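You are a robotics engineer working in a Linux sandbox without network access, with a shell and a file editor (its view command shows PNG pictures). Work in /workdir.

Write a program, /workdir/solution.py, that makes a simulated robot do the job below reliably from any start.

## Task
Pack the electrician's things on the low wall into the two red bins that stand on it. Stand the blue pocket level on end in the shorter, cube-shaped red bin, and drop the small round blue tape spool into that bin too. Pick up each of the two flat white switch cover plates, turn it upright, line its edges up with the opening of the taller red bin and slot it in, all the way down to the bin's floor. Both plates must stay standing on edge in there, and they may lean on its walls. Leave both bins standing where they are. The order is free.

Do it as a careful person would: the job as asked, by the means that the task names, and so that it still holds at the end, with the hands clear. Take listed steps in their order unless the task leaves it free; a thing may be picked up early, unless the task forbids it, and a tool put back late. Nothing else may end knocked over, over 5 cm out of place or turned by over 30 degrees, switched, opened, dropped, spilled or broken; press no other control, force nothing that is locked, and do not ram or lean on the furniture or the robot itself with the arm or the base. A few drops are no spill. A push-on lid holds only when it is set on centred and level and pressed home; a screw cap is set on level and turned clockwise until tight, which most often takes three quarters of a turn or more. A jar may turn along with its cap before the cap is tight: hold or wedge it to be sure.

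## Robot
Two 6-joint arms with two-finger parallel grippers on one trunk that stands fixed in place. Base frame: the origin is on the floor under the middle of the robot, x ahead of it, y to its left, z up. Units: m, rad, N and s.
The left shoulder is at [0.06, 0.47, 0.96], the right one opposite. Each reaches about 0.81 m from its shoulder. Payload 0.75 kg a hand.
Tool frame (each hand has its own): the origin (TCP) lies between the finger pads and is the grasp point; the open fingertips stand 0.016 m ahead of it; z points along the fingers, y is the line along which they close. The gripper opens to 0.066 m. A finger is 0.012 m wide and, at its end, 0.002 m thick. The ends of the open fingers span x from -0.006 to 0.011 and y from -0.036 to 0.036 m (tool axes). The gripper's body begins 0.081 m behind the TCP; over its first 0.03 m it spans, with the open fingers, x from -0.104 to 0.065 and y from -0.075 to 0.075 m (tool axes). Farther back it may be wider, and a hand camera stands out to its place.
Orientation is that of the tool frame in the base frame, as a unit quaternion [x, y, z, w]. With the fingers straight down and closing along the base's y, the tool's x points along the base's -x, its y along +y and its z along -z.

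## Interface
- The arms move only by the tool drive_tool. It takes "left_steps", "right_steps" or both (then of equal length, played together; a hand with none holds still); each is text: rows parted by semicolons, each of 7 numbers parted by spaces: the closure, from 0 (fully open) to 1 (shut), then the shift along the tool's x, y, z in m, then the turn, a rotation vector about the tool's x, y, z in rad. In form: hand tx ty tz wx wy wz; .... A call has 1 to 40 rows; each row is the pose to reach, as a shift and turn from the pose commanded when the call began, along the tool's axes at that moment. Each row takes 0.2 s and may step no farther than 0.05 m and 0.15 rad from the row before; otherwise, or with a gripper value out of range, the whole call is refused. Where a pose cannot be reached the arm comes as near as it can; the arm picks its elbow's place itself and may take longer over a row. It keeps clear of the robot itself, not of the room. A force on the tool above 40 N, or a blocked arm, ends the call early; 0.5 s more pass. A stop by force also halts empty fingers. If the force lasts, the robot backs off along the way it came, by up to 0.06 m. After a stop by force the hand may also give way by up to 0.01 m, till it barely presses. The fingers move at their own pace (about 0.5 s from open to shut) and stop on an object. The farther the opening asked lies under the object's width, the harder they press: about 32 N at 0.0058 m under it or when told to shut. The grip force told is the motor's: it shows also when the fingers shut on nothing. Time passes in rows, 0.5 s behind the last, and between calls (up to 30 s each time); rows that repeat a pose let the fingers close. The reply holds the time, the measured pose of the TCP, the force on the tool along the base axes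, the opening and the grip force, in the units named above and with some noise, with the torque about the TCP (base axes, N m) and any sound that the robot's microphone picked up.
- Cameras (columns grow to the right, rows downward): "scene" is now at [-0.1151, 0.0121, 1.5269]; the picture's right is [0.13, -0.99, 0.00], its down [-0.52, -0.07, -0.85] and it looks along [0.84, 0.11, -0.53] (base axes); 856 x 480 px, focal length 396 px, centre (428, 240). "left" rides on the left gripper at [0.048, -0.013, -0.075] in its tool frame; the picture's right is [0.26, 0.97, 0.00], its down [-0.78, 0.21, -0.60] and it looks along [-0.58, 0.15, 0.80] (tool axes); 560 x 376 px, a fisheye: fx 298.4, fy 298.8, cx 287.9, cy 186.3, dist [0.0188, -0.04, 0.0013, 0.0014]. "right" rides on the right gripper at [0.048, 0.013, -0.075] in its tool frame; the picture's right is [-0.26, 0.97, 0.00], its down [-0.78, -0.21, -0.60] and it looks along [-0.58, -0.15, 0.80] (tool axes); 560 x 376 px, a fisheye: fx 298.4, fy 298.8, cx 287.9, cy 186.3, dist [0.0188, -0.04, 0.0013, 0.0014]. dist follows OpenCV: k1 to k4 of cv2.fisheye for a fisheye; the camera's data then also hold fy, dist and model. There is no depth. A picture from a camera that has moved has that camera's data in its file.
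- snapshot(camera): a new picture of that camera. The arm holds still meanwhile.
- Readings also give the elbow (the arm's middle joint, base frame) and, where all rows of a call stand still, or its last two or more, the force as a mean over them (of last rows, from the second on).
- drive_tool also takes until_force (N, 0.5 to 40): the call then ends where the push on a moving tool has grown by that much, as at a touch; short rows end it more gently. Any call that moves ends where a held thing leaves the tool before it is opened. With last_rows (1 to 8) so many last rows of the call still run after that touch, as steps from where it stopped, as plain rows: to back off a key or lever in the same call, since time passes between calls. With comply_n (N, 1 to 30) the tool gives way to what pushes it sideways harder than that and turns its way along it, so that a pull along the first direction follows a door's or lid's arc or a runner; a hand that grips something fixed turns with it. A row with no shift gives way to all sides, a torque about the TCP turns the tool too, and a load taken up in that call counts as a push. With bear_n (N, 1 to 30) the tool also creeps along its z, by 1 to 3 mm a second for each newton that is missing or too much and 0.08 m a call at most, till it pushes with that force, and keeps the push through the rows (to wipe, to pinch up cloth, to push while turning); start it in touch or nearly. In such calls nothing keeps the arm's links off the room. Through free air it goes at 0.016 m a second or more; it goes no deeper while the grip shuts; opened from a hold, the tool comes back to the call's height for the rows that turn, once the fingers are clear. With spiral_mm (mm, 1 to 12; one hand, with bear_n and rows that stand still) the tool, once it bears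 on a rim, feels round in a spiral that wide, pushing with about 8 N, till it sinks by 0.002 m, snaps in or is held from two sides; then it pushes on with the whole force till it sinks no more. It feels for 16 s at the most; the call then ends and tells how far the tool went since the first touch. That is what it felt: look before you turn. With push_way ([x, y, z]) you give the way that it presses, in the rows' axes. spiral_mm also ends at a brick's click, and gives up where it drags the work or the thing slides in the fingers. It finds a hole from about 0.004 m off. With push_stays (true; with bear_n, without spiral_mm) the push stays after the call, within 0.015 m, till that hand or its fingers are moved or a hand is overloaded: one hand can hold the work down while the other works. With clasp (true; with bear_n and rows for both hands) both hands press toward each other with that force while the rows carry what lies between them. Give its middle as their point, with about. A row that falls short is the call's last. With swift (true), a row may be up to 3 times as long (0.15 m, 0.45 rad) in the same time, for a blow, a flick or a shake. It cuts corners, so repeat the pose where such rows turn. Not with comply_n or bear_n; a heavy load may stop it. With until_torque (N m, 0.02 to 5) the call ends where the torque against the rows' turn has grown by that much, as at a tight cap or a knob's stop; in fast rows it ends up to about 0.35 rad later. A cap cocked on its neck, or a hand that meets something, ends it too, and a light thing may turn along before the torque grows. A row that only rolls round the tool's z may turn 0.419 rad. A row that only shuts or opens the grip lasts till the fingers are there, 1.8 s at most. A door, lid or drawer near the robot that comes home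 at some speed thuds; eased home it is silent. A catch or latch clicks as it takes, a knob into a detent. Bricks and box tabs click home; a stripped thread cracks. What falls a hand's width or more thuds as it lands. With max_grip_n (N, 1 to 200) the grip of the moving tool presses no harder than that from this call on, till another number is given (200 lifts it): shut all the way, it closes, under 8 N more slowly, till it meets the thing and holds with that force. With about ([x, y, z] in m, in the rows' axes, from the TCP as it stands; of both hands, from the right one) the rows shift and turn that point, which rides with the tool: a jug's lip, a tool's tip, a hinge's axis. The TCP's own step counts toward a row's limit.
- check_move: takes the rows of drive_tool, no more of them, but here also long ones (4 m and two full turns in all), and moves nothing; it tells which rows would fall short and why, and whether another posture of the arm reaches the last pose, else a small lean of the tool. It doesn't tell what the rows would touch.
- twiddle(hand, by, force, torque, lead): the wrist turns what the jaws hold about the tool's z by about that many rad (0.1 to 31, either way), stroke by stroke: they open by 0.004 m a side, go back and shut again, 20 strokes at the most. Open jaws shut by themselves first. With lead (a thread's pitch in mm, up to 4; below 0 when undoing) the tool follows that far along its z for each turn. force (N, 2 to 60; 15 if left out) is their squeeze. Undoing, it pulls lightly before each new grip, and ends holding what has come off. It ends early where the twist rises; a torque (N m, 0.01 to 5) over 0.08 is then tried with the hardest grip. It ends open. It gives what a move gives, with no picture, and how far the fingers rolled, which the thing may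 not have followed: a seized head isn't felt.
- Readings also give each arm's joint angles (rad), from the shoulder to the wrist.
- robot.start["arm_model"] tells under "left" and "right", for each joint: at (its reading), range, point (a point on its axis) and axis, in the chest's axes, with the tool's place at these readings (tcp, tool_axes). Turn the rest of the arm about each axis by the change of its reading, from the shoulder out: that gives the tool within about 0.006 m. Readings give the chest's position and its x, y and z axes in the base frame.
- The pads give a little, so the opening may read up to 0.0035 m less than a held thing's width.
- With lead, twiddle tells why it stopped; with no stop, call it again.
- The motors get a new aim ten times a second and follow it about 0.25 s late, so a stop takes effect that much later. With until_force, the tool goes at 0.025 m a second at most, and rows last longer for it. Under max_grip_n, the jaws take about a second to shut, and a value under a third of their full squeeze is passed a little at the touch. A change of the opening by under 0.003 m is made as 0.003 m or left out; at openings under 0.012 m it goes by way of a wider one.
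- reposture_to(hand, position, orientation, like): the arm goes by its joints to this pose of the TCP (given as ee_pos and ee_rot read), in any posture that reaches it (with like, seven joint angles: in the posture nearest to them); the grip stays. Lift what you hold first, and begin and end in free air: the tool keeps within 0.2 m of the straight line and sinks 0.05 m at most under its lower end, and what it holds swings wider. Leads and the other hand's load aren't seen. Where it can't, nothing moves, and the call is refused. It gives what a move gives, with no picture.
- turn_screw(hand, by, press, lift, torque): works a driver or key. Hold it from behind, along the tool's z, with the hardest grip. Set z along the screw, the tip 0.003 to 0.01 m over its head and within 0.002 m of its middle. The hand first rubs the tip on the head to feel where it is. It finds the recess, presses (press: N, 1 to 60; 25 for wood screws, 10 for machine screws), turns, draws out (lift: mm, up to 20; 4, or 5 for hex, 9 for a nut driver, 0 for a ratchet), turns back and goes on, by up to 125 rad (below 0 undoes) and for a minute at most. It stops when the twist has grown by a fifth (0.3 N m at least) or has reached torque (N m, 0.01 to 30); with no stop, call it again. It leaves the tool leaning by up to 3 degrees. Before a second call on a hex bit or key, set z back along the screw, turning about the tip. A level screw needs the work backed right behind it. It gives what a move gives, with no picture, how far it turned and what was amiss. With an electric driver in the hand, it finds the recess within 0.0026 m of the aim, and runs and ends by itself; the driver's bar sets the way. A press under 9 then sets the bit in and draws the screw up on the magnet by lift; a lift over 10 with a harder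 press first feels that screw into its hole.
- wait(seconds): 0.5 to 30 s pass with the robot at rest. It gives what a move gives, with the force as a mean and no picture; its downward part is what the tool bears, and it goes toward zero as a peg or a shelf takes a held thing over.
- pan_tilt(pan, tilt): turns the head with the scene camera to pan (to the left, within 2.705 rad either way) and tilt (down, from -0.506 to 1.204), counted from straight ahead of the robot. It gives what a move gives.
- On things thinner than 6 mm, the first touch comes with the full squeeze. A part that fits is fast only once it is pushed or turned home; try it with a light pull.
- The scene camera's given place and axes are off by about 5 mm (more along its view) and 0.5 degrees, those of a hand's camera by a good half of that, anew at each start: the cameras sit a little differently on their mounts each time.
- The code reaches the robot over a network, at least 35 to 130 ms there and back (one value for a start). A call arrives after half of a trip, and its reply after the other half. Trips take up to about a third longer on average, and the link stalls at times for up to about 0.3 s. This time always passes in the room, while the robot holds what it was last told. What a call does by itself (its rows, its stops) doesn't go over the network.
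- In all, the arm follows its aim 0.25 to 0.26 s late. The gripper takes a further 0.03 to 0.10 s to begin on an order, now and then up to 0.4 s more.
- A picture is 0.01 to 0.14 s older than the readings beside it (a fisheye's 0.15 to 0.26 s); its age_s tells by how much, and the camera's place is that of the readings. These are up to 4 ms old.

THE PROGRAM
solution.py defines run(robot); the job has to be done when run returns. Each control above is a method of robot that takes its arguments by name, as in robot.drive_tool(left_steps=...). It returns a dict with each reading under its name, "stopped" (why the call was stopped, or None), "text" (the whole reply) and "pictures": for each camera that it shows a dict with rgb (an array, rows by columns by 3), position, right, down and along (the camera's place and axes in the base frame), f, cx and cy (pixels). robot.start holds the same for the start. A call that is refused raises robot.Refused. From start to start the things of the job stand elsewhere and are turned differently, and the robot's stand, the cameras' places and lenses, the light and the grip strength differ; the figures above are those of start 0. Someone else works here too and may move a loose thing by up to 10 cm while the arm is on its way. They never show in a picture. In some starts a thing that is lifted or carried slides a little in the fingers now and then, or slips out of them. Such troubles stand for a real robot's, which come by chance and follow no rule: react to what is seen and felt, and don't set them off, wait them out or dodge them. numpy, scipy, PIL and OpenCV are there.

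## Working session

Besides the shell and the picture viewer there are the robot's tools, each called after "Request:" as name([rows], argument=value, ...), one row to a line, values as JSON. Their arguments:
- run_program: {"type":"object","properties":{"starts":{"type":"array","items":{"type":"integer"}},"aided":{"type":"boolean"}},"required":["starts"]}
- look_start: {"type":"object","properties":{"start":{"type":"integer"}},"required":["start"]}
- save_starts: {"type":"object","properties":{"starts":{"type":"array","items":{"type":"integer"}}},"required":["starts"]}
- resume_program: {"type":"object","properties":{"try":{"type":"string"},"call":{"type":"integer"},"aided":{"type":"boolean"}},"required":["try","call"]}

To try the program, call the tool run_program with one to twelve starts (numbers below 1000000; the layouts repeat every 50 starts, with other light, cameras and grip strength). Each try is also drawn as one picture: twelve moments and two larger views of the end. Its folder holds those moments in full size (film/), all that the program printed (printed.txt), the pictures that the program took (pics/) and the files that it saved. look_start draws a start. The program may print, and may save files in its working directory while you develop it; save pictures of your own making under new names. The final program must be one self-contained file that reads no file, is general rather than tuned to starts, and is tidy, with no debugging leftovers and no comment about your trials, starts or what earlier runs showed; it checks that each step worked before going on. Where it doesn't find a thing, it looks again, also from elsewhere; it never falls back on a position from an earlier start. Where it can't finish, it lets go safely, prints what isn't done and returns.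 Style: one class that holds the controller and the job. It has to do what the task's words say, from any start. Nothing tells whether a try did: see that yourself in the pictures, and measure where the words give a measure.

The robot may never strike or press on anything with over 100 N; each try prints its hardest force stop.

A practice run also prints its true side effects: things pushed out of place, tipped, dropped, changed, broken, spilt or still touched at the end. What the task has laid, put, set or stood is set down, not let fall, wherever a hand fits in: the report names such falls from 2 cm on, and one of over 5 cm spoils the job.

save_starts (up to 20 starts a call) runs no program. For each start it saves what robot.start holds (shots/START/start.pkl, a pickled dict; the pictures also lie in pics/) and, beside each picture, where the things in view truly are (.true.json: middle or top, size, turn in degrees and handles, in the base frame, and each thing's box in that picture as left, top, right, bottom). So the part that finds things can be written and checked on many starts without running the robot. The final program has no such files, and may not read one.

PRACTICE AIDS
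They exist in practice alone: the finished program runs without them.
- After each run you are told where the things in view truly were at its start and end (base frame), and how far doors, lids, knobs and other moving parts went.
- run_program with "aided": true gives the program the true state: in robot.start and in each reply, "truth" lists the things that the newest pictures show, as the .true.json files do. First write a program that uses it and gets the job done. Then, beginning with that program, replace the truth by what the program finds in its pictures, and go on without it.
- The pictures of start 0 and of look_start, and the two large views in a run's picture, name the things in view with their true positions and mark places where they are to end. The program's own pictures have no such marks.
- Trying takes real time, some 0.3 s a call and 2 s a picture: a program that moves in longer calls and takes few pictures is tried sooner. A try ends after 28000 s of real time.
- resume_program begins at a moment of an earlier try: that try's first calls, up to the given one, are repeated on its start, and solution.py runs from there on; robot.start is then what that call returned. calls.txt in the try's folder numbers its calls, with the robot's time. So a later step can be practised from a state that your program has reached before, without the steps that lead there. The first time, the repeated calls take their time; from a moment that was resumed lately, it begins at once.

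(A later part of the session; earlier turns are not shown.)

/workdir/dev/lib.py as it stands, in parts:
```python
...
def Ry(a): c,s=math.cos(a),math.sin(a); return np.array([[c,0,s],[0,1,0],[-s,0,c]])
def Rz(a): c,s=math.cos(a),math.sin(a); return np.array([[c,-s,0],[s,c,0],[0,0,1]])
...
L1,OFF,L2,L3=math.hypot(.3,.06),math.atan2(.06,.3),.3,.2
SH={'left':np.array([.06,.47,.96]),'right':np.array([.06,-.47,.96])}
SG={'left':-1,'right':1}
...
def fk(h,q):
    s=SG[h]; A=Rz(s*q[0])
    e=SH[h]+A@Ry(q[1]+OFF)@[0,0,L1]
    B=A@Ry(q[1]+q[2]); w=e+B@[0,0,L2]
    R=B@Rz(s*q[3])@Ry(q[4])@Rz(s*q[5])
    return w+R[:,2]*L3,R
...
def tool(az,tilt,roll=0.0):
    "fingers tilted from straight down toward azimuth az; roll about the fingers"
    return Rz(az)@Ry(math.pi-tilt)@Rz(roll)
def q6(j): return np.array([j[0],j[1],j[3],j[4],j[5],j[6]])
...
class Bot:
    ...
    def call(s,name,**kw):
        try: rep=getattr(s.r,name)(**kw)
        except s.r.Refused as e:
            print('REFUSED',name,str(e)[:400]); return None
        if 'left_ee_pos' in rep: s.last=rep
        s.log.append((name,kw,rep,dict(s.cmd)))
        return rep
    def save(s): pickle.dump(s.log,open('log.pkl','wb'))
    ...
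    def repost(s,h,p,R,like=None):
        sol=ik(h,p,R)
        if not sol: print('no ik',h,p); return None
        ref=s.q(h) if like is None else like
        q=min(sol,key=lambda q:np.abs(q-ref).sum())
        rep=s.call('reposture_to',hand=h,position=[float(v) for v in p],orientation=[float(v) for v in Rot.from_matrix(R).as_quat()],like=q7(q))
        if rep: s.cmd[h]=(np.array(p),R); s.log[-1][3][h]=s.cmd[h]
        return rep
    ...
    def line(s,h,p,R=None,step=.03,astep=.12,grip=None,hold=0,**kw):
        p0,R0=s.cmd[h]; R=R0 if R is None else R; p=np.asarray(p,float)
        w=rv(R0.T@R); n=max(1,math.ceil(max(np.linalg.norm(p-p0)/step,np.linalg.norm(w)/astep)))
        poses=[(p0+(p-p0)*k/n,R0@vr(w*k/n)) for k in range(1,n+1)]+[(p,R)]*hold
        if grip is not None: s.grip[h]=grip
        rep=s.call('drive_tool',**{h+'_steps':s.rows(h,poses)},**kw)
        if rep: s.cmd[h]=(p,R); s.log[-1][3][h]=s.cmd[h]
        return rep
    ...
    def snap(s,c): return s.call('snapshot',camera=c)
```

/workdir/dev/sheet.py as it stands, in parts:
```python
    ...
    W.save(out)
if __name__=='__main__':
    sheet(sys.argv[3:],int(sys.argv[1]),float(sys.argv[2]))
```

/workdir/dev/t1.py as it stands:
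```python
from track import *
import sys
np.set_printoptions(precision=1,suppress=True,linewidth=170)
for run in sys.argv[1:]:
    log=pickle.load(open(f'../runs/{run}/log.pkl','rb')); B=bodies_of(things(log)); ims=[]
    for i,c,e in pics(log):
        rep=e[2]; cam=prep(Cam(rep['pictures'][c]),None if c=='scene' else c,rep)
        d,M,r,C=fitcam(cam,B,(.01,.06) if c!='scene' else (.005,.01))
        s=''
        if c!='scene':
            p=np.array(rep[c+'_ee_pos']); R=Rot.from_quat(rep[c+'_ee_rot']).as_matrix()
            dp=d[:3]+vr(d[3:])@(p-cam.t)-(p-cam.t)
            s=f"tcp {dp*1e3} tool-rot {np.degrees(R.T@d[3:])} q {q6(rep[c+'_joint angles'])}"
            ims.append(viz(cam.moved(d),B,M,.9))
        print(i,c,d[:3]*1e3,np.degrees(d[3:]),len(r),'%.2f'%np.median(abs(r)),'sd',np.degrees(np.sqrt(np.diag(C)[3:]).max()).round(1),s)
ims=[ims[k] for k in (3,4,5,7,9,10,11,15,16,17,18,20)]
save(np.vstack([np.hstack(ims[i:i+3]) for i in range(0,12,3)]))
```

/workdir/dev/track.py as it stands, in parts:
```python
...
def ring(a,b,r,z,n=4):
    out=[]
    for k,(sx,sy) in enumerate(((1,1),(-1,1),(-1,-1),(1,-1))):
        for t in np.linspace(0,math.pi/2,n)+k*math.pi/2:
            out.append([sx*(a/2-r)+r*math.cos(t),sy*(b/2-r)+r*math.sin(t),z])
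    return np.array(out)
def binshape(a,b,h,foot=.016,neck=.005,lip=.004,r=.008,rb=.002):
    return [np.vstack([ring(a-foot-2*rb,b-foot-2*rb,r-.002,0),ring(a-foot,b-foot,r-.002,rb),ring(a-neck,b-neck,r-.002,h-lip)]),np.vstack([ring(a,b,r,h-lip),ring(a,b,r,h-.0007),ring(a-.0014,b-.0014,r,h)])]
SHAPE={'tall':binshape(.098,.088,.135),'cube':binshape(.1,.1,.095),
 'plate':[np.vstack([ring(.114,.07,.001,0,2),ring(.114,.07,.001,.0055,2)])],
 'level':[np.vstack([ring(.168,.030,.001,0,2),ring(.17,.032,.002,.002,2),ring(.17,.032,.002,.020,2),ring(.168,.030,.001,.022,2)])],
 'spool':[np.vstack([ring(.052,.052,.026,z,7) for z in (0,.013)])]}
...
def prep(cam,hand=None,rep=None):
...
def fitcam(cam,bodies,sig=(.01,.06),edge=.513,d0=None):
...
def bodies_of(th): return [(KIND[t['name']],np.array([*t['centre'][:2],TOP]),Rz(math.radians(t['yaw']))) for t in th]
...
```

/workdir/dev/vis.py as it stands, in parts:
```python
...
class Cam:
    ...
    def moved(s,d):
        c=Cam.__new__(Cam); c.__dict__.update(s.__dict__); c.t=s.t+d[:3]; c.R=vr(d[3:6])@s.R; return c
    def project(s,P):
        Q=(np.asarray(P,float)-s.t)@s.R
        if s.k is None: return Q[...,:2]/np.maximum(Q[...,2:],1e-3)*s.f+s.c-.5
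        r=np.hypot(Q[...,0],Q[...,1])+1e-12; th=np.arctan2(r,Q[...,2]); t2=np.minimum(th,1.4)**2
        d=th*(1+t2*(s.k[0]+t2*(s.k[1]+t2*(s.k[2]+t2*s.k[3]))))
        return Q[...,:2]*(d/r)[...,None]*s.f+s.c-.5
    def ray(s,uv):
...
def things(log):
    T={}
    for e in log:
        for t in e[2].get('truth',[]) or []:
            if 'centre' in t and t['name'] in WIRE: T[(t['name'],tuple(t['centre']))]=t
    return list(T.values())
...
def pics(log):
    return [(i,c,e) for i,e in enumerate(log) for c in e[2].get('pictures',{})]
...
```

View /tmp/a.png

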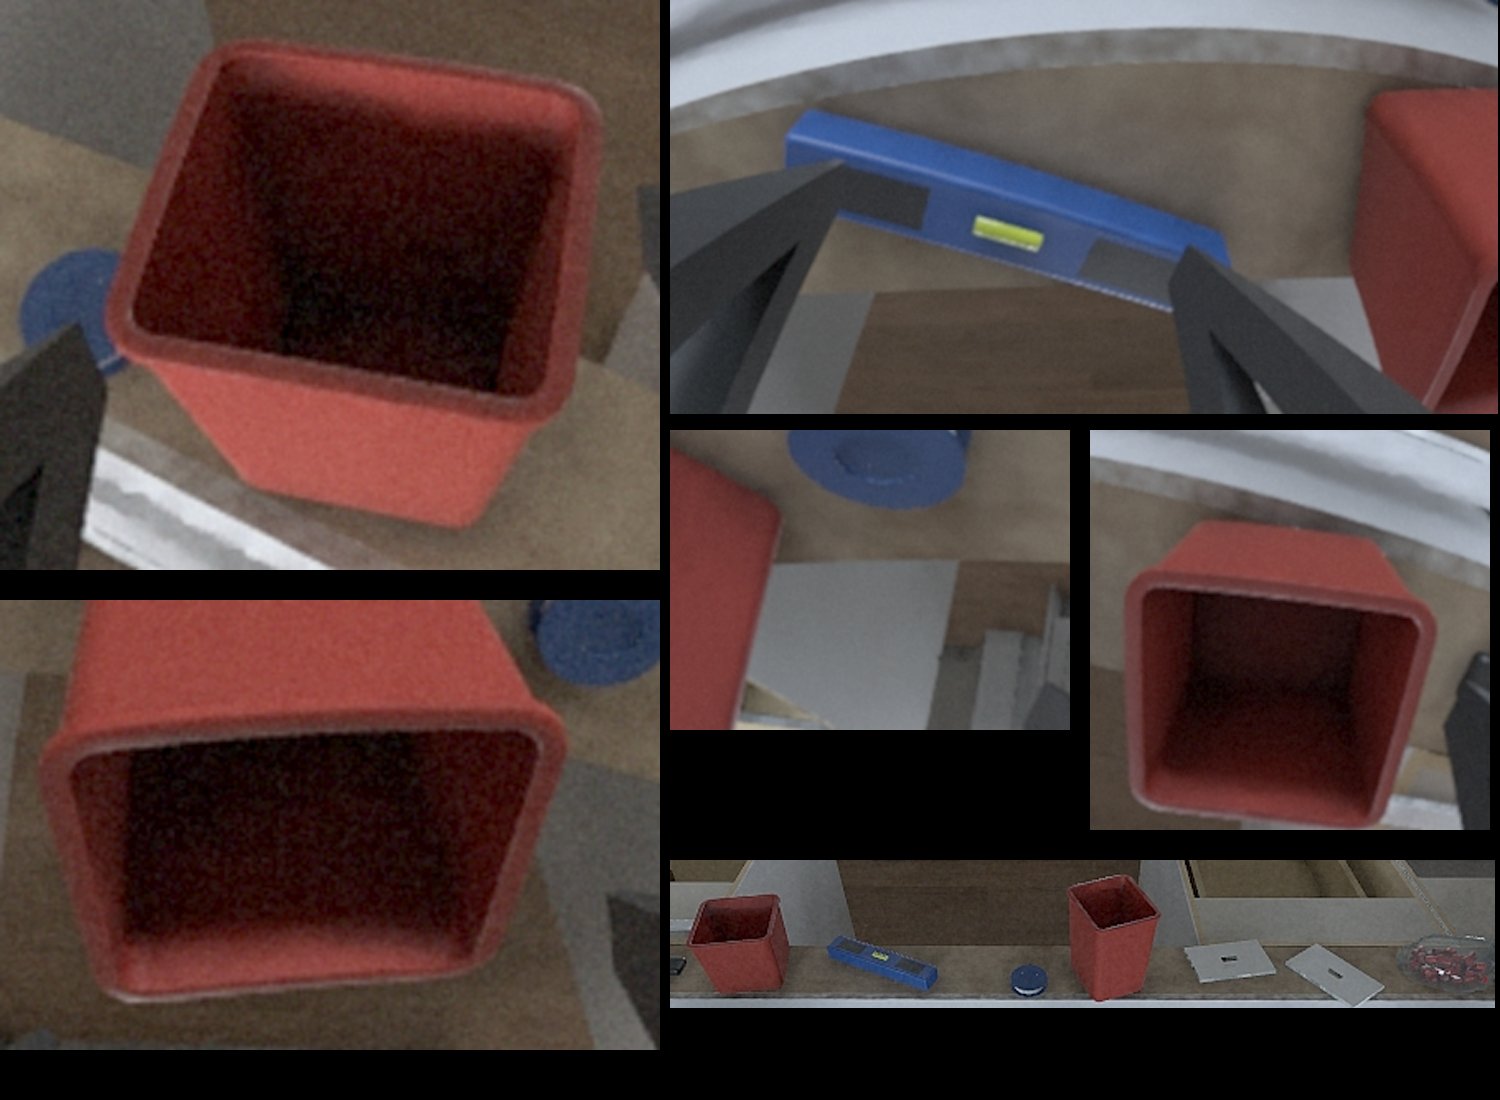

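```bash
cd /workdir/dev && cat >> track.py <<'EOF'
def load(run):
    log=pickle.load(open(f'../runs/{run}/log.pkl','rb')); last=None
    for e in log:
        if 'left_ee_pos' in e[2]: last=e[2]
        else:
            for k,v in last.items():
                if k not in('pictures','text','truth'): e[2].setdefault(k,v)
    return log
EOF
sed -i "s#log=pickle.load(open(f'../runs/{run}/log.pkl','rb'))#log=load(run)#" t1.py; time python3 t1.py 005_start0 005_start3 | cut -c1-170
```

```text
0 scene [ 2.5  1.5 -0. ] [ 0.2 -0.1  0.4] 259 0.32 sd 0.3 
0 right [4.4 1.5 2.2] [-0.6  0.2  0.3] 171 0.29 sd 0.7 tcp [4.3 1.  2.2] tool-rot [ 0.6  0.2 -0.3] q [1.  0.3 0.8 0.  2.  1. ]
0 left [-0.8 -0.  -0.7] [ 0.1  1.  -0.1] 1 0.05 sd 3.4 tcp [-2.1  0.  -1.5] tool-rot [-0.1  1.   0.1] q [-0.8 -0.2  1.5 -0.   1.9 -0.8]
4 scene [ 3.3  2.8 -0.9] [ 0.1 -0.1  0.4] 306 0.31 sd 0.3 
7 right [ 7.  -4.3  3.2] [0.3 1.3 0.6] 317 0.25 sd 0.4 tcp [ 5.4 -3.5  2.1] tool-rot [-0.2  1.3 -0.6] q [0.4 0.4 1.  0.  1.7 0.4]
10 right [ 1.5 -5.6 -1. ] [0.8 0.1 0.8] 311 0.33 sd 0.5 tcp [ 1.6 -3.9 -1.3] tool-rot [-0.8  0.1 -0.8] q [0.2 0.4 1.2 0.  1.5 0.2]
13 right [6.4 3.2 4.1] [-0.8  1.1  0.2] 347 0.52 sd 0.6 tcp [5.1 2.5 2.5] tool-rot [ 0.1  1.4 -0.2] q [ 0.6  0.3  1.1 -0.   1.4  0.1]
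16 right [ 5.3 -4.5  1.6] [-0.2  0.7  0.7] 250 0.52 sd 0.3 tcp [ 4.5 -3.8  0.6] tool-rot [-0.5  0.7 -0.5] q [ 0.6  0.3  1.2 -0.1  1.1  0.1]
19 right [ 3.5 -1.5 -6.2] [-0.3 -1.6  1.2] 159 0.42 sd 0.5 tcp [ 3.2  0.1 -4.2] tool-rot [-0.2 -1.2 -1.5] q [ 0.6  0.2  1.5 -0.1  0.7  0.1]
22 right [ 2.8 -2.4  0.1] [-0.5  0.8  0.6] 242 0.23 sd 0.7 tcp [ 2.2 -2.7 -0.2] tool-rot [ 0.9  0.2 -0.5] q [ 0.3 -0.1  1.8  0.1  1.   1.3]
25 right [-4.1  1.3  0.3] [-0.4 -1.   0.9] 258 0.49 sd 0.5 tcp [-4.   1.1  0.1] tool-rot [ 0.6  0.4 -1.2] q [ 0.3 -0.1  1.8  0.1  1.  -1.8]
28 right [ 5.3  0.2 -4.4] [ 0.3 -0.1  0.9] 325 0.56 sd 0.3 tcp [ 5.1  1.1 -4.3] tool-rot [ 0.9  0.4 -0.3] q [ 0.6  0.   1.7  3.  -0.5  0. ]
31 right [1.9 1.  1.4] [-0.3  0.7  0.6] 176 0.17 sd 0.6 tcp [1.9 1.4 1. ] tool-rot [ 0.7  0.4 -0.5] q [ 0.8 -0.3  2.3  1.6 -0.7  0.3]
34 right [-0.1 -1.2 -3.4] [-0.4  0.4  0.4] 222 0.16 sd 0.5 tcp [ 0.2 -0.8 -3.6] tool-rot [ 0.4  0.4 -0.4] q [ 0.8  0.2  2.7  0.8 -1.4  1.4]
37 right [-0.2  0.7 -3.8] [-0.6  0.5 -0.1] 181 0.18 sd 1.2 tcp [-0.4  0.4 -3.9] tool-rot [ 0.5 -0.1 -0.6] q [ 0.6  0.5  2.6  0.6 -1.6  1.6]
40 right [ 1.7 -1.1 -0.6] [-0.2  0.7  0.5] 133 0.15 sd 0.5 tcp [ 1.9 -0.5 -1.2] tool-rot [ 0.7  0.5 -0.3] q [ 0.8 -0.2  2.6  1.  -1.   0.9]
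43 right [ 3.9  0.8 -0.8] [-0.2  0.3  0.5] 55 0.11 sd 1.0 tcp [ 3.7  1.  -1. ] tool-rot [ 0.2  0.3 -0.5] q [-0.3 -0.3  1.7  0.   1.9 -0.3]
46 left [ 2.9 -2.9 -0.1] [-2.5 -0.5  4.3] 258 0.32 sd 0.5 tcp [ 2.6 -2.7 -0.3] tool-rot [ 2.6 -0.5 -4.3] q [0.2 0.3 1.1 0.  1.8 0.2]
49 left [1.6 5.4 0.8] [-3.2 -0.2  4.4] 268 0.25 sd 0.8 tcp [1.  4.7 0.3] tool-rot [ 3.3 -0.2 -4.3] q [0.4 0.4 1.  0.  1.7 0.4]
52 left [2.6 4.4 0.9] [-4.1  0.5  4.9] 211 0.13 sd 0.9 tcp [3.1 4.7 1.3] tool-rot [ 3.1 -1.3 -5.5] q [0.4 0.4 1.3 0.  1.3 0. ]
55 left [ 1.2 -4.1 -1.5] [-1.4  1.8  4.4] 112 0.96 sd 1.8 tcp [ 3.1  0.4 -2.8] tool-rot [-0.5  0.4 -4.9] q [ 0.7  0.4  1.4  0.   0.8 -0. ]
58 left [3.  2.7 2.3] [-4.6  2.6  4.4] 208 0.56 sd 0.8 tcp [5.4 6.9 2.4] tool-rot [ 0.7 -1.  -6.8] q [ 0.8  0.4  1.4 -0.1  0.5  0.2]
61 left [ -1.4 -11.9   1.9] [-0.2 -0.7  3.6] 87 0.46 sd 1.3 tcp [-2.1 -6.5  3. ] tool-rot [-2.4 -0.7 -2.8] q [ 0.2 -0.1  1.9 -0.3  0.7  0.4]
64 left [-5.8  2.  -5.5] [-4.8 -0.1  4.3] 194 0.20 sd 0.8 tcp [-3.9 -3.8 -3.5] tool-rot [-0.6 -0.1 -6.4] q [ 0.2 -0.1  1.9 -0.3  0.7 -2.6]
67 left [-1.5  2.5  5.5] [-4.2  1.6  4.2] 91 0.32 sd 1.8 tcp [3.  3.2 9.7] tool-rot [ 0.  -3.4 -5.1] q [ 0.1  0.3  1.3  0.6  1.3 -1.2]
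70 left [10.7 -3.8  3.4] [-3.9  3.9  2.8] 211 0.27 sd 0.5 tcp [12.2 -1.3  1.9] tool-rot [ 1.6  0.1 -6. ] q [ 0.9  0.4  1.2 -0.1  0.7  0.2]
73 left [1.4 0.1 1.1] [-0.2 -1.6  0.6] 16 1.58 sd 2.6 tcp [3.4 0.3 2.4] tool-rot [ 0.3 -1.6 -0.6] q [-0.3 -0.3  1.6  0.   1.9 -0.3]
0 scene [-1.4 -0.2  2.6] [-0.3  0.  -0.1] 264 0.34 sd 0.3 
0 right [1.1 5.  0.6] [ 2.8  1.4 -0.2] 188 0.22 sd 0.7 tcp [-0.8  8.5 -1.1] tool-rot [-2.8  1.4  0.2] q [1.  0.3 0.8 0.  2.  1. ]
0 left [-0.5 -2.4 -1.4] [-3.1  1.4  0.1] 133 0.24 sd 0.9 tcp [-2.5 -6.5 -3.2] tool-rot [ 3.1  1.4 -0.1] q [0.9 0.1 1.1 0.  1.9 0.9]
4 scene [-1.7 -0.1  3.2] [-0.3  0.1 -0.1] 316 0.34 sd 0.3 
7 right [ 2.8 -0.7 -4.5] [ 3.1 -0.4 -0.9] 289 0.27 sd 0.4 tcp [ 3.1  2.6 -4.8] tool-rot [-3.1 -0.4  0.9] q [0.4 0.4 1.  0.  1.7 0.4]
10 right [ 0.3  0.  -5.8] [ 2.7 -1.3 -1.3] 279 0.28 sd 0.5 tcp [ 1.7  2.4 -5.3] tool-rot [-2.7 -1.3  1.3] q [ 0.2  0.4  1.2 -0.   1.5  0.2]
13 right [ 3.5  3.5 -3.2] [ 3.1  0.3 -1. ] 376 0.30 sd 0.3 tcp [ 3.6  5.4 -2.2] tool-rot [-2.4 -1.3  1.8] q [ 0.6  0.3  1.1 -0.   1.4  0.1]
16 right [ 4.2 -0.3 -1.8] [ 3.6  0.2 -0.5] 260 0.26 sd 0.3 tcp [ 4.3  1.4 -0.3] tool-rot [-2.5 -1.6  2.1] q [ 0.6  0.3  1.2 -0.1  1.1  0.1]
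19 right [-0.7 -2.7 -0.1] [ 3.5 -0.9 -0.8] 134 0.18 sd 0.9 tcp [-0.  -3.   3.1] tool-rot [-1.1 -2.5  2.5] q [ 0.6  0.2  1.5 -0.1  0.7  0.1]
22 right [ 5.1 -0.8  2.1] [ 3.  -0.7 -1.5] 247 0.15 sd 0.5 tcp [5.3 1.7 1.3] tool-rot [-2.1  1.2  2.4] q [ 0.3 -0.1  1.8  0.1  1.   1.3]
25 right [ 4.1 -0.5 -2.3] [ 3.2 -0.4 -1.4] 238 0.22 sd 0.4 tcp [6.1 2.3 1.6] tool-rot [ 2.  -1.6  2.4] q [ 0.3 -0.1  1.8  0.1  1.  -1.8]
28 right [ -1.6  -9.5 -12.1] [ 1.3  3.  -1.4] 281 0.29 sd 0.4 tcp [ -5.6  -8.1 -12.9] tool-rot [ 0.7 -1.9  3. ] q [ 0.6  0.   1.7  3.  -0.5  0. ]
31 right [  5.9 -11.1  -3.2] [ 0.6  1.1 -4.2] 180 0.20 sd 0.6 tcp [  1.4 -15.3  -4.9] tool-rot [ 1.1 -3.7  2.1] q [ 0.8 -0.3  2.3  1.6 -0.7  0.3]
34 right [ 6.1 -9.7  4.7] [ 0.3 -1.5 -4. ] 168 0.17 sd 0.8 tcp [  2.9 -14.7   6.4] tool-rot [-1.6 -4.   0.4] q [ 0.8  0.2  2.7  0.8 -1.4  1.4]
37 right [ 2.4 -5.5  3.8] [-0.4 -1.1 -2.4] 121 1.04 sd 1.7 tcp [ 0.6 -8.7  5.6] tool-rot [-1.1 -2.4 -0.4] q [ 0.6  0.5  2.6  0.6 -1.6  1.6]
40 right [  5.9 -10.    1.7] [ 0.9 -0.5 -4.1] 153 0.18 sd 0.6 tcp [  2.4 -15.    1.5] tool-rot [-0.4 -4.1  1. ] q [ 0.8 -0.2  2.6  1.  -1.   0.9]
43 right [3.1 0.1 1.1] [ 1.1 -1.9 -0.6] 40 0.20 sd 1.2 tcp [5.6 1.  2.5] tool-rot [-1.1 -1.9  0.6] q [-0.3 -0.3  1.7 -0.   1.9 -0.3]
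46 left [-2.  -4.  -5.8] [-2.5 -1.4  0.6] 276 0.30 sd 0.6 tcp [-0.2 -6.8 -5.1] tool-rot [ 2.5 -1.4 -0.5] q [0.2 0.3 1.1 0.  1.8 0.1]
49 left [ 0.1  2.5 -4.7] [-3.7 -0.3  0.3] 310 0.44 sd 0.4 tcp [ 0.3 -2.3 -5.2] tool-rot [ 3.8 -0.3 -0.2] q [0.4 0.4 1.  0.  1.7 0.4]
52 left [-2.2  3.1 -4.7] [-3.8 -0.7  1.2] 260 0.29 sd 0.9 tcp [-1.1  0.  -3.1] tool-rot [ 2.9 -2.2 -1.7] q [ 0.4  0.4  1.3 -0.   1.3  0. ]
55 left [ -3.6 -10.5   4.1] [-1.   0.5  3.6] 232 0.40 sd 0.8 tcp [-1.5 -6.7  4.1] tool-rot [-1.  -0.3 -3.6] q [ 0.7  0.4  1.4  0.   0.8 -0.1]
58 left [-2.3 -1.3 -0.1] [-3.5  0.6  2.1] 258 0.41 sd 0.3 tcp [-0.9  0.2  1.8] tool-rot [ 0.8 -1.8 -3.6] q [ 0.8  0.4  1.4 -0.1  0.5  0.2]
61 left [-10.7  -2.7   8. ] [-3.1 -0.6  1.5] 93 0.16 sd 1.1 tcp [-10.9  -1.6   8.1] tool-rot [ 1.2 -0.6 -3.2] q [ 0.2 -0.1  1.9 -0.3  0.7  0.4]
64 left [-2.9 -1.  -1.1] [-2.2 -1.5  1.7] 210 0.35 sd 0.7 tcp [-0.  -3.8  0.2] tool-rot [-0.7  1.3 -2.8] q [ 0.2 -0.1  1.9 -0.3  0.7 -2.6]
67 left [-1.   0.8  3.9] [-2.4 -0.6  2.7] 106 0.17 sd 1.5 tcp [2.8 1.4 7.5] tool-rot [-1.3 -2.5 -2.4] q [ 0.1  0.3  1.3  0.6  1.3 -1.2]
70 left [ 6.9 -4.8  0.6] [-3.3  1.6  0.3] 204 0.28 sd 0.5 tcp [ 6.8 -5.2  1.6] tool-rot [ 2.  -1.2 -2.8] q [ 0.9  0.4  1.2 -0.1  0.7  0.2]
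73 left [ 2.  -3.7  0.5] [-0.8 -2.   1. ] 35 0.26 sd 1.2 tcp [ 4.4 -3.9  2. ] tool-rot [ 0.8 -2.  -1. ] q [-0.3 -0.3  1.6 -0.   1.9 -0.3]
real	0m7.235s
user	0m7.232s
sys	0m0.151s
```

View /tmp/a.png

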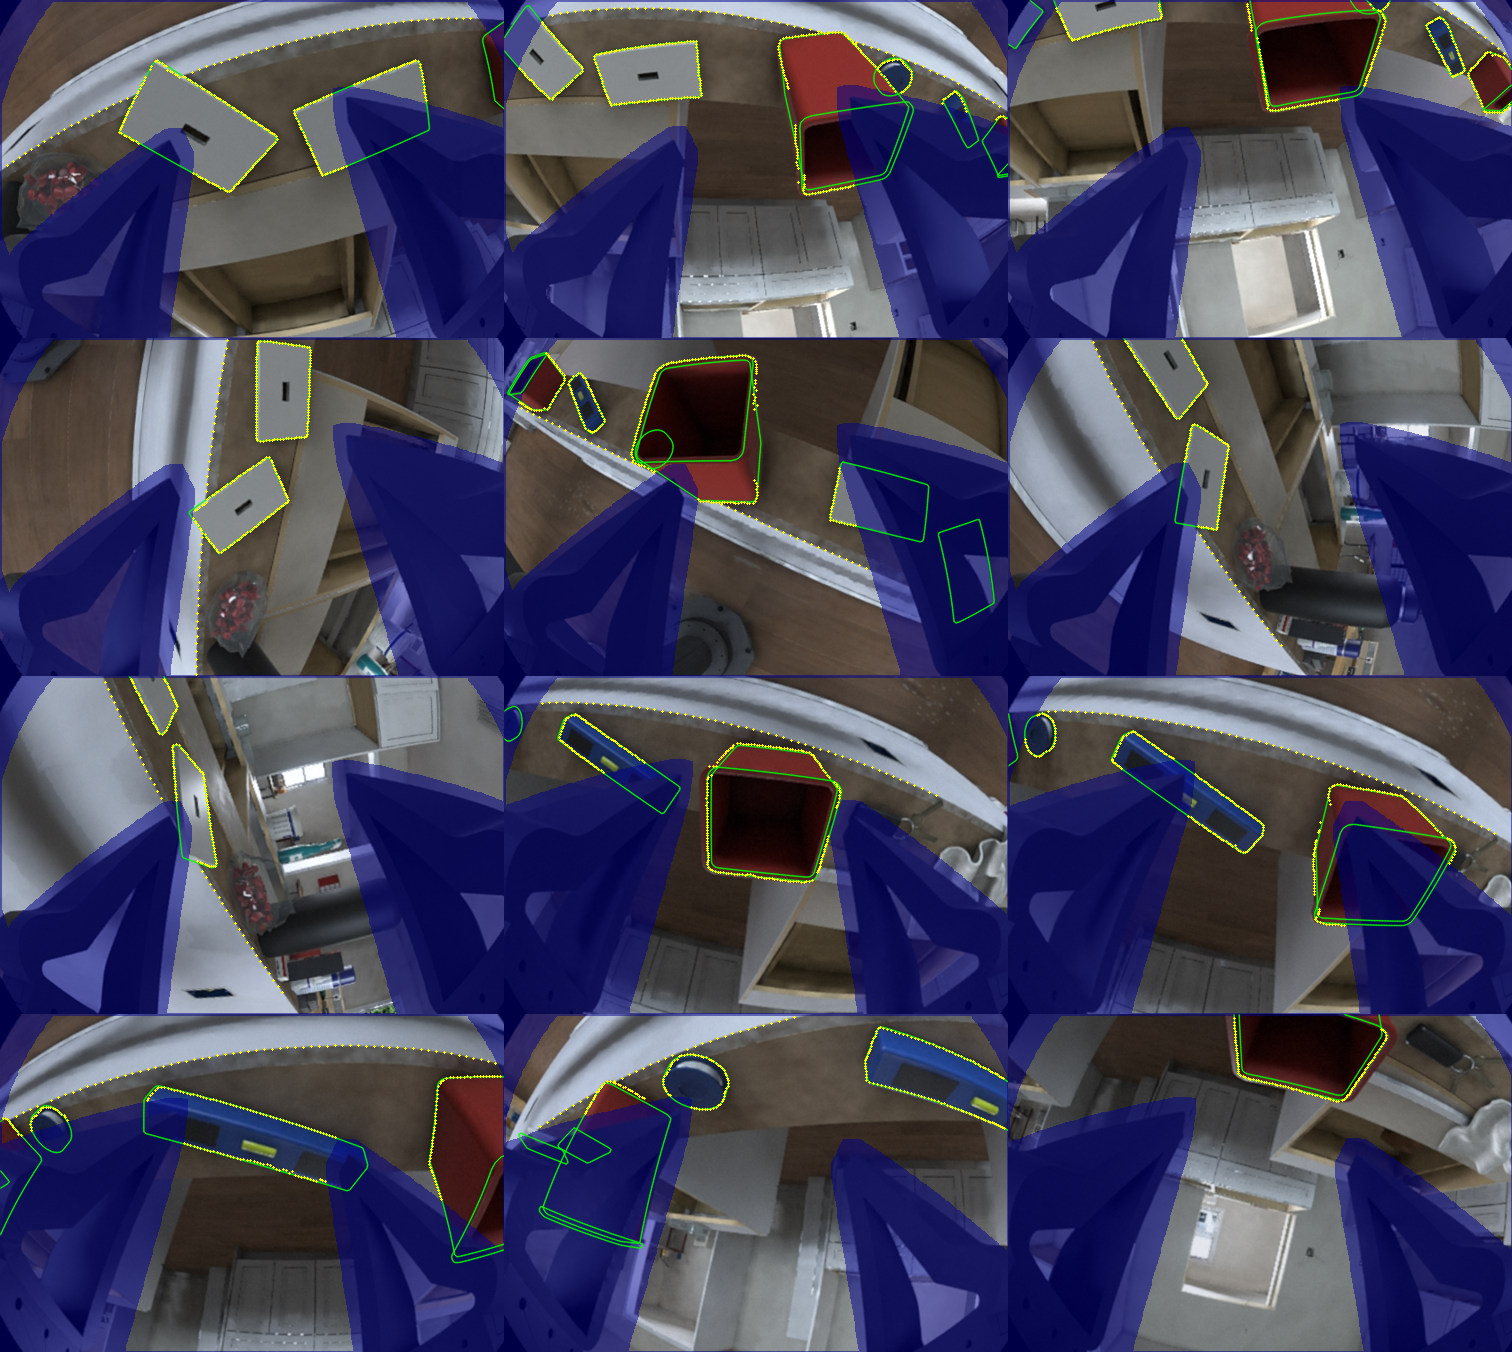

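```bash
cd /workdir/dev && cat > t2.py <<'EOF'
from track import *
import track
from scipy.optimize import least_squares
from scipy.sparse import lil_matrix
np.set_printoptions(precision=2,suppress=True,linewidth=170)
def sdist(cam,P,U):
    v=P-cam.t; m=v.mean(0); m/=np.linalg.norm(m)
    a=np.cross(m,cam.R[:,1]); a/=np.linalg.norm(a); b=np.cross(m,a)
    g=lambda v:np.stack([v@a,v@b],1)/np.maximum(v@m,1e-3)[:,None]
    G=g(v); H=G[cv2.convexHull(G.astype(np.float32),returnPoints=False)[:,0]]; D=np.roll(H,-1,0)-H; D/=np.linalg.norm(D,axis=1)[:,None]+1e-12
    x=g(cam.ray(U)); d=D[:,0]*(x[:,None,1]-H[:,1])-D[:,1]*(x[:,None,0]-H[:,0])
    return d.min(1)*cam.f[0]
V=[]
for run in ('005_start0','005_start3'):
    log=load(run); B=bodies_of(things(log))
    for i,c,e in pics(log):
        if c=='scene': continue
        rep=e[2]; cam=prep(Cam(rep['pictures'][c]),c,rep); d,M,r,C=fitcam(cam,B)
        if len(r)>150: V.append((cam.moved(d),B,M))
def shapes(x):
    x=x*1e-3; S=dict(SHAPE)
    S['tall']=binshape(.098+x[0],.088+x[1],.135+x[2],*x[3:8]); S['cube']=binshape(.1+x[8],.1+x[8],.095+x[9],*x[10:15])
    S['plate']=[np.vstack([ring(.114+x[16],.07+x[17],.001,0,2),ring(.114+x[16]-2*x[18],.07+x[17]-2*x[18],.001,.0055,2)])]
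    return S
x0=np.array([0,0,0,16,5,4,8,2, 0,0,16,5,4,8,2, 513,0,0,.5]); n=len(x0)
def res(z):
    S=shapes(z[:n]); out=[]
    for k,(cam,B,M) in enumerate(V):
        c=cam.moved(z[n+6*k:n+6*k+6]*1e-3); o=[]
        for i,X,U,N,w in M:
            if not len(X): continue
            if i<0: o.append(((c.project(X+[z[15]*1e-3-.513,0,0])-U)*N).sum(1))
            else: kind,p,R=B[i]; o.append(np.max([sdist(c,h@R.T+p,U) for h in S[kind]],0))
        out.append(np.concatenate(o))
    return out
z=np.r_[x0,np.zeros(6*len(V))]; o=res(z); sp=lil_matrix((sum(map(len,o)),len(z))); a=0
for k,r in enumerate(o): sp[a:a+len(r),:n]=1; sp[a:a+len(r),n+6*k:n+6*k+6]=1; a+=len(r)
from scipy.optimize._numdiff import approx_derivative, group_columns
grp=group_columns(sp); f=lambda z:np.concatenate(res(z))
for it in range(8):
    r=f(z); J=approx_derivative(f,z,method='2-point',abs_step=1e-2,sparsity=(sp,grp)).toarray(); W=1/(1+(r/.7)**2)
    z=z-np.linalg.solve(J.T@(J*W[:,None])+np.eye(len(z))*.3,J.T@(W*r)); print(np.median(abs(r)).round(3),z[:n])
EOF
time python3 t2.py
```

```text
0.344 [  0.99   0.25  -0.58  14.61   5.1    3.8    8.74   2.24  -0.22   0.64  13.     4.3    6.19   8.68   2.94 512.55  -0.24  -0.06   0.09]
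0.234 [  1.54   0.51  -0.78  14.22   5.08   3.57   9.11   2.4   -0.25   0.99  11.86   3.98   7.72   9.08   3.28 512.43  -0.43  -0.14  -0.11]
0.227 [  1.91   0.71  -0.91  14.11   5.01   3.35   9.32   2.45  -0.32   1.21  11.15   3.75   9.2    9.35   3.6  512.37  -0.53  -0.16  -0.2 ]
0.222 [  2.21   0.91  -1.02  14.12   4.95   3.1    9.48   2.46  -0.36   1.35  10.75   3.64  10.36   9.49   3.86 512.33  -0.59  -0.15  -0.24]
0.22 [  2.43   1.08  -1.1   14.18   4.89   3.     9.61   2.45  -0.41   1.44  10.5    3.55  11.15   9.58   4.03 512.3   -0.63  -0.15  -0.27]
0.218 [  2.63   1.25  -1.17  14.27   4.85   2.92   9.72   2.43  -0.43   1.51  10.37   3.48  11.57   9.62   4.13 512.28  -0.65  -0.14  -0.28]
0.216 [  2.81   1.44  -1.24  14.37   4.82   2.85   9.81   2.42  -0.44   1.56  10.29   3.43  11.79   9.65   4.2  512.27  -0.66  -0.13  -0.29]
0.214 [  3.     1.64  -1.29  14.49   4.82   2.81   9.93   2.43  -0.45   1.59  10.24   3.39  12.04   9.68   4.23 512.26  -0.65  -0.12  -0.29]
real	0m15.700s
user	0m16.239s
sys	0m0.394s
```

```bash
cd /workdir/dev && cat > t3.py <<'EOF'
from track import *
np.set_printoptions(precision=1,suppress=True,linewidth=170,sign=' ')
log=load('005_start0'); prev={h:q6(log[0][2][h+'_joint angles']) for h in SH}
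for k,e in enumerate(log):
    if e[0]=='reposture_to':
        h=e[1]['hand']; qc=q6(e[1]['like']); q=q6(e[2][h+'_joint angles']); q2=q6(log[k+1][2][h+'_joint angles'])
        print(h[0],'dir',''.join('+' if d>.02 else '-' if d<-.02 else '0' for d in qc-prev[h]),'err mrad',(q-qc)*1e3,'creep',(q2-q)*1e3,'fk',(fk(h,q)[0]-e[2][h+'_ee_pos'])*1e3); prev[h]=q
print(log[5][2]['text'][-700:])
EOF
python3 t3.py
```

```text
r dir --+0-- err mrad [ 2.8 23.9 -3.9 -0.   5.4  4.8] creep [-1.  0.  2.  0. -2.  0.] fk [-0.  -0.3 -0.2]
l dir +-+00+ err mrad [-4.2 23.9 -1.9 -2.   3.4 -4.2] creep [ 2.  0.  2.  0.  0.  2.] fk [ 0.2  0.3 -0.1]
r dir ++-0-+ err mrad [-3.7  4.1 15.3  0.   3.  -1.7] creep [ 0.  5. -8.  0.  0.  0.] fk [ 0.1  0.6 -0.2]
r dir -0+0-- err mrad [ 2.3 19.5 -4.   0.   7.8  6.3] creep [ 0.  0.  3.  0. -4.  0.] fk [-0.2 -0.2 -0.7]
r dir +--0-- err mrad [-2.9 44.3 10.3  0.2 11.4  5.8] creep [ 2. -2. -2.  0. -6. -3.] fk [ 0.3  0.4 -0.6]
r dir +-+--+ err mrad [-2.9 44.6 -8.7  5.1 15.4 -7.5] creep [  0.  -4.  12.  -2. -12.   1.] fk [ 0.2  0.7 -0.3]
r dir 0-+--+ err mrad [ 1.7 43.3 -3.7  4.9  9.2 -2.6] creep [ 0.  0.  2.  0. -5.  0.] fk [ 0.3  0.1  0.2]
r dir --++++ err mrad [  1.6  34.7  -3.5  -1.   -1.5 -11.4] creep [ 0. -4.  3.  2.  0.  2.] fk [ 0.5  0.  -0.4]
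r dir 0-000- err mrad [-0.4 29.7  3.5 -3.  -1.5  4.2] creep [ 0.  0.  0.  0.  0.  0.] fk [ 0.4 -0.5 -0.3]
r dir ++-+-+ err mrad [ -3.4   7.3   8.2  -0.2  -4.2 -10.4] creep [ 1.  0. -1.  2. -1.  0.] fk [ 0.9  0.1 -0.6]
r dir +-+--+ err mrad [-4.4 29.1 -3.2  9.5  7.4 -2. ] creep [ 2. -2.  1. -1.  0.  0.] fk [ 0.9  0.1 -0.3]
r dir 0++--+ err mrad [-3.4  3.4 -9.7  8.3  5.9 -3. ] creep [ 3.  2.  4. -5.  0.  0.] fk [ 0.6  0.5  0.1]
r dir -+---+ err mrad [ 3.7  1.3  6.5  1.7  6.7 -7.5] creep [-4.  3. -2. -5. -2.  2.] fk [ 0.4  0.3 -0.2]
r dir +--++- err mrad [-5.4 26.5 11.3 -0.8  0.9  4.2] creep [ 0. -4. -2.  2.  3.  0.] fk [ 0.4  0.1 -0.8]
r dir ----+- err mrad [ 2.8 22.9 14.1 -0.  -6.6 -0.2] creep [ 0.  0. -2.  0.  2.  0.] fk [ 0.4 -0.1 -0. ]
l dir ++-0-+ err mrad [-2.8  4.7 12.   0.   7.7 -3.8] creep [ 0.  5. -5.  0.  0.  0.] fk [ 0.5 -0.1 -0.2]
l dir ++-0-+ err mrad [-5.7  8.7  6.1  2.  10.6 -5.7] creep [ 2.  2. -2.  0. -1.  2.] fk [ 0.2  0.1 -0.2]
l dir +0+0-- err mrad [-3.8  9.6 -5.4  3.9  9.7  3.1] creep [ 0.  0.  7. -2. -7.  0.] fk [ 0.1 -0.2 -0.1]
l dir +-++-- err mrad [-4.3 45.8 -3.2 -1.5  9.2 -0.1] creep [ 0.  0.  1.  0. -3.  0.] fk [ 0.8  0.2 -0.6]
l dir ++0--+ err mrad [-3.5  7.   9.2  3.3 15.7  0.6] creep [ 2.  2. -2. -6. -4.  5.] fk [ 0.2  0.1 -0.4]
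l dir --+-++ err mrad [ 3.7 33.8 -6.   6.8 -0.4 -6.3] creep [-4. -2.  3.  0.  0.  0.] fk [ 0.6 -0.4 -0.1]
l dir 0-000- err mrad [-0.3 30.8  3.  -1.2  2.6  8.7] creep [ 0. -2.  0.  0.  0. -2.] fk [ 0.7 -0.2 -0.8]
l dir -+-+++ err mrad [  2.9   7.4  12.1 -11.4  -4.7  -6.7] creep [ 0.  0. -2.  2.  2.  0.] fk [ 0.6 -0.  -0.7]
l dir +0---+ err mrad [-3.1  8.9  9.2  6.3 15.2 -6.1] creep [ 2.  2. -4. -4.  0.  2.] fk [ 0.3 -0.2 -0.3]
l dir --+++- err mrad [ 2.8 23.9 -1.9 -0.  -6.6  2.8] creep [-3.  0.  0.  0.  4. -1.] fk [ 0.3  0.2  0.1]
.004, -0.012]
left_contact_force: [7.3, 3.5, 4.7]
left_wrist_torque: [0.02, 0.16, 0.01]
left_finger_gap: 0.066
left_gripper_force: 0.1
left_joint angles: [-0.351, -0.347, 0.0, 1.641, -0.002, 1.874, -0.351]
left_elbow: [0.0171, 0.4541, 1.2618]
right_ee_pos: [0.4982, -0.3031, 1.0538]
right_ee_rot: [0.002, 1.0, -0.004, -0.01]
right_contact_force: [-18.7, -7.6, -8.0]
right_wrist_torque: [-0.13, 0.26, 0.04]
right_finger_gap: 0.066
right_gripper_force: 0.0
right_joint angles: [0.365, 0.419, 0.0, 1.005, 0.0, 1.74, 0.367]
right_elbow: [0.2251, -0.407, 1.2103]
chest position: [-0.0002, -0.0001, 0.9597]
chest axes: [[1.0, 0.0001, 0.0], [-0.0001, 1.0, 0.0], [0.0, 0.0, 1.0]]
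head pan, tilt: [0.0, 0.749]
```

```bash
cd /workdir/dev && cat > t4.py <<'EOF'
from track import *
import track,sys
np.set_printoptions(precision=1,suppress=True,linewidth=170,sign=' ')
SHAPE['tall']=binshape(.0985,.0885,.135,.013,.0045,.004,.009,.0025); SHAPE['cube']=binshape(.1,.1,.095,.012,.0045,.004,.009,.0025)
def axes(h,q):
    s=SG[h]; A=Rz(s*q[0]); e=SH[h]+A@Ry(q[1]+OFF)@[0,0,L1]; B=A@Ry(q[1]+q[2]); w=e+B@[0,0,L2]; C=B@Rz(s*q[3]); R=C@Ry(q[4])@Rz(s*q[5])
    return [(SH[h],np.array([0,0,s])),(SH[h],A[:,1]),(e,A[:,1]),(w,s*B[:,2]),(w,C[:,1]),(w,s*R[:,2])],e,w,R
def torque(h,q):
    ax,e,w,R=axes(h,q)
    m=[(1,.8,SH[h]+(e-SH[h])*.65),(2,.7,(e+w)/2+(w-e)*.05),(5,.75,w+R@[-.008,0,.085])]
    return np.array([sum(np.cross(c-p,[0,0,-9.81*mm])@a for k,mm,c in m if k>=j) for j,(p,a) in enumerate(ax)])
if __name__=='__main__':
  for run in sys.argv[1:]:
    log=load(run); B=bodies_of(things(log)); D={'left':[],'right':[]}
    for i,c,e in pics(log):
        if c=='scene': continue
        rep=e[2]; cam=prep(Cam(rep['pictures'][c]),c,rep); d,M,r,C=fitcam(cam,B,(.02,.1),edge=.5123)
        if len(r)<100: continue
        q=q6(rep[c+'_joint angles']); ax,_,w,R=axes(c,q)
        J=np.array([np.r_[np.cross(a,cam.t-p),a] for p,a in ax]).T
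        Jm=np.block([[R,0*R],[0*R,R]]); tau=torque(c,q)
        D[c].append((i,d,np.linalg.inv(C+np.diag(np.repeat([.0007,.002],3)**2)),J,Jm,tau))
    for h in D:
      for name,feat,sig in (('offs',lambda J,t:np.zeros((6,0)),[]),('offs+flex',lambda J,t:J[:,1:5]*t[1:5],[.003,.005,.03,.03]),('offs+lash',lambda J,t:J[:,3:6]*np.tanh(t[3:6]/.03),[.03]*3)):
        S=np.r_[[.05]*6,[.003]*3,[.006]*3,sig]; H=np.diag(1/S**2); g=np.zeros(len(S))
        for i,d,W,J,Jm,t in D[h]: A=np.hstack([J,Jm,feat(J,t)]); H+=A.T@W@A; g+=A.T@W@d
        x=np.linalg.solve(H,g); rs=[d-np.hstack([J,Jm,feat(J,t)])@x for i,d,W,J,Jm,t in D[h]]
        print(run,h,name,'dq',np.degrees(x[:6]),'mount',x[6:9]*1e3,np.degrees(x[9:12]),'x',np.degrees(x[12:]),'chi',np.array([r@k[2]@r for r,k in zip(rs,D[h])]).round(0),'rms',np.sqrt(np.mean(np.square(rs),0))*np.repeat([1e3,57.3],3))
EOF
python3 t4.py 005_start0 005_start3
```

```text
005_start0 left offs dq [-1.  -0.5  0.8  2.9 -0.8  3.7] mount [-2.9  2.8 -0.3] [ 0.1 -0.1 -0.1] x [] chi [  8.  18.   1.  23.   3.   4.   6.  10.] rms [ 2.6  4.   1.2  0.7  0.4  0.4]
005_start0 left offs+flex dq [-1.  -0.4  1.   2.9 -0.8  3.7] mount [-2.7  2.8 -0.2] [ 0.1 -0.1 -0.1] x [-0.  -0.1  0.7  0.1] chi [  8.  18.   1.  23.   3.   4.   6.  10.] rms [ 2.6  4.   1.2  0.7  0.4  0.4]
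005_start0 left offs+lash dq [-1.  -0.5  0.7  2.9 -0.9  3.7] mount [-2.8  2.7 -0.2] [ 0.1 -0.1 -0.1] x [ 0.1  0.2  0.1] chi [  8.  18.   1.  22.   3.   4.   6.  10.] rms [ 2.6  4.   1.2  0.7  0.3  0.4]
005_start0 right offs dq [-0.   0.4 -0.4 -0.1  0.5 -0.6] mount [-1.4 -1.1 -0.5] [-0.  -0.2 -0. ] x [] chi [  2.   2.   1.  10.  18.  44.   1.   5.  21.   0.   1.   1.   1.] rms [ 2.3  1.4  2.6  0.2  0.7  0.3]
005_start0 right offs+flex dq [-0.1  0.7 -0.8 -0.   0.6 -0.6] mount [-1.5 -1.1 -1.1] [-0.  -0.2 -0. ] x [-0.   0.1 -0.2 -0.1] chi [  2.   2.   2.  10.  17.  45.   0.   4.  20.   1.   1.   0.   1.] rms [ 2.1  1.5  2.6  0.3  0.7  0.3]
005_start0 right offs+lash dq [-0.   0.4 -0.4 -0.1  0.5 -0.6] mount [-1.5 -1.1 -0.5] [-0.  -0.2 -0. ] x [-0.   0.1  0.1] chi [  3.   2.   1.  10.  17.  45.   1.   5.  20.   0.   1.   1.   1.] rms [ 2.2  1.4  2.6  0.2  0.7  0.3]
005_start3 left offs dq [-0.7 -1.1  1.5  2.9 -2.3  0.4] mount [ 0.9 -1.   4.3] [-0.   0.3 -0. ] x [] chi [  6.   6.   6.   9.  49.  26.  41.   3.  14.] rms [ 3.   4.   3.3  0.9  0.7  0.7]
005_start3 left offs+flex dq [-0.8 -0.2  2.4  2.9 -2.1  0.4] mount [ 1.3 -1.1  1.8] [ 0.   0.2 -0. ] x [-0.1 -0.4 -0.  -0.5] chi [  9.   6.   5.  11.  49.  23.  34.   3.  10.] rms [ 3.3  4.   3.4  0.9  0.7  0.7]
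005_start3 left offs+lash dq [-0.8 -1.1  1.4  2.9 -1.8  0.3] mount [ 1.1 -1.3  4.4] [-0.1  0.1 -0. ] x [ 0.1 -0.4 -1.5] chi [  5.   5.   7.  10.  47.  23.  38.   3.  14.] rms [ 2.9  4.1  3.4  0.9  0.6  0.7]
005_start3 right offs dq [-0.7 -0.6  0.9  2.5 -2.2  0.3] mount [ 0.5 -1.2  3.6] [-0.1 -0.   0. ] x [] chi [ 10.   8.   8.   5.   2.  15.   7.   5.  24.   6.   4.  72.   7.] rms [ 4.   1.8  3.2  0.2  0.4  0.2]
005_start3 right offs+flex dq [-0.7 -1.1  1.2  2.5 -2.2  0.3] mount [ 0.3 -1.4  3.9] [-0.1 -0.   0. ] x [ 0.1 -0.1 -0.3  0.3] chi [ 11.   5.   5.   5.   3.  16.   6.   3.  22.   2.   6.  71.   3.] rms [ 4.1  1.8  3.   0.3  0.4  0.2]
005_start3 right offs+lash dq [-0.7 -0.6  0.8  2.5 -2.3  0.3] mount [ 0.5 -1.2  4.1] [-0.1 -0.   0. ] x [ 0.1  0.2 -0.2] chi [  8.   8.   9.   5.   2.  14.   6.   7.  24.   9.   5.  63.   9.] rms [ 3.8  1.8  3.2  0.2  0.4  0.2]
```

```bash
cd /workdir/dev && cat > e3.py <<'EOF'
def run(robot):
    b=Bot(robot); D=math.radians
    b.repost('right',[.28,-.55,1.15],tool(0,0)); b.repost('left',[.28,.55,1.15],tool(0,0))
    b.call('pan_tilt',pan=0.0,tilt=.95)
    c=b.snap('scene')['pictures']['scene']; v=np.array(c['along']); p=np.array(c['position'])+v*.33+[0,.07,.012]
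    for roll in (0,90):
        z=np.array([0,1.,0]); x=v if roll==0 else np.cross(z,v); R=np.array([x,np.cross(z,x),z]).T
        u,_,w=np.linalg.svd(R); R=u@w
        b.repost('right',p,R); b.line('right',p,grip=0,hold=2); b.snap('scene'); b.line('right',p,grip=1,hold=3); b.snap('scene'); b.snap('right')
    b.line('right',p,grip=0,hold=3)
    b.call('pan_tilt',pan=0.0,tilt=.75)
    def go(h,p,R):
        if b.repost(h,p,R): b.call('wait',seconds=.5); b.snap(h)
    b.repost('right',[.35,-.3,1.15],tool(D(30),D(40)))
    go('right',[.43,-.17,1.0],tool(D(15),D(65)))
    go('right',[.44,-.18,1.03],tool(D(15),D(60)))
    b.repost('right',[.28,-.55,1.15],tool(0,0))
    go('left',[.45,.42,.97],tool(0,D(65)))
    go('left',[.46,.42,1.0],tool(0,D(55)))
    go('left',[.55,.42,1.05],tool(0,0))
    b.repost('left',[.28,.55,1.15],tool(0,0))
    b.save()
EOF
cat lib.py e3.py > ../solution.py
```

```text
(no output)
```

Request:
run_program(starts=[0], aided=true)

```text
start 0: the program ran to its end; ended at 45 s after 36 calls; force stops 0; side effects: none; picture: runs/006_start0/film.png
truly, at the start (base frame, m): pocket level middle [0.59, 0.247, 0.883], turned 66.0 degrees; thread tape spool middle [0.554, -0.022, 0.878], turned -22.0 degrees; switch cover plate middle [0.565, -0.328, 0.875], turned 14.0 degrees; switch cover plate middle [0.56, -0.447, 0.875], turned -90.0 degrees; tall parts bin middle [0.572, -0.14, 0.939], turned 105.0 degrees; shed door key middle [0.531, 0.619, 0.873], turned to -0.0 degrees (shut -22.0, open 22.0); side door key middle [0.57, 0.639, 0.873], turned to 0.0 degrees (shut -22.0, open 22.0); key bunch middle [0.57, 0.557, 0.879], turned -90.0 degrees
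truly, at the end (base frame, m): pocket level middle [0.59, 0.247, 0.883], turned 66.0 degrees; parts bin top [0.57, 0.42, 0.876], turned -90.0 degrees; thread tape spool middle [0.554, -0.022, 0.878], turned -22.0 degrees; switch cover plate middle [0.565, -0.328, 0.875], turned 14.0 degrees; switch cover plate middle [0.56, -0.447, 0.875], turned -90.0 degrees; bottle cap middle [0.575, -0.69, 1.162], turned -90.0 degrees; steel water bottle middle [0.575, -0.69, 0.997], turned -90.0 degrees; shed door key middle [0.531, 0.619, 0.873], turned to -0.0 degrees (shut -22.0, open 22.0); sealed wire nut pack middle [0.564, -0.576, 0.906], turned -100.0 degrees; key bunch middle [0.57, 0.557, 0.879], turned -90.0 degrees; parts bin middle [0.57, 0.42, 0.919], turned -90.0 degrees; side door key middle [0.57, 0.639, 0.873], turned to 0.0 degrees (shut -22.0, open 22.0); front door key middle [0.609, 0.619, 0.873], turned to 0.0 degrees (shut -22.0, open 22.0)
truly, parts that move: shed door key turns from -22 (shut) to 22 (open) degrees: -0 at the start, -0 to -0 on the way, -0 at the end; side door key turns from -22 (shut) to 22 (open) degrees: 0 at the start, 0 to 0 on the way, 0 at the end; front door key turns from -22 (shut) to 22 (open) degrees: 0 at the start, 0 to 0 on the way, 0 at the end
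```

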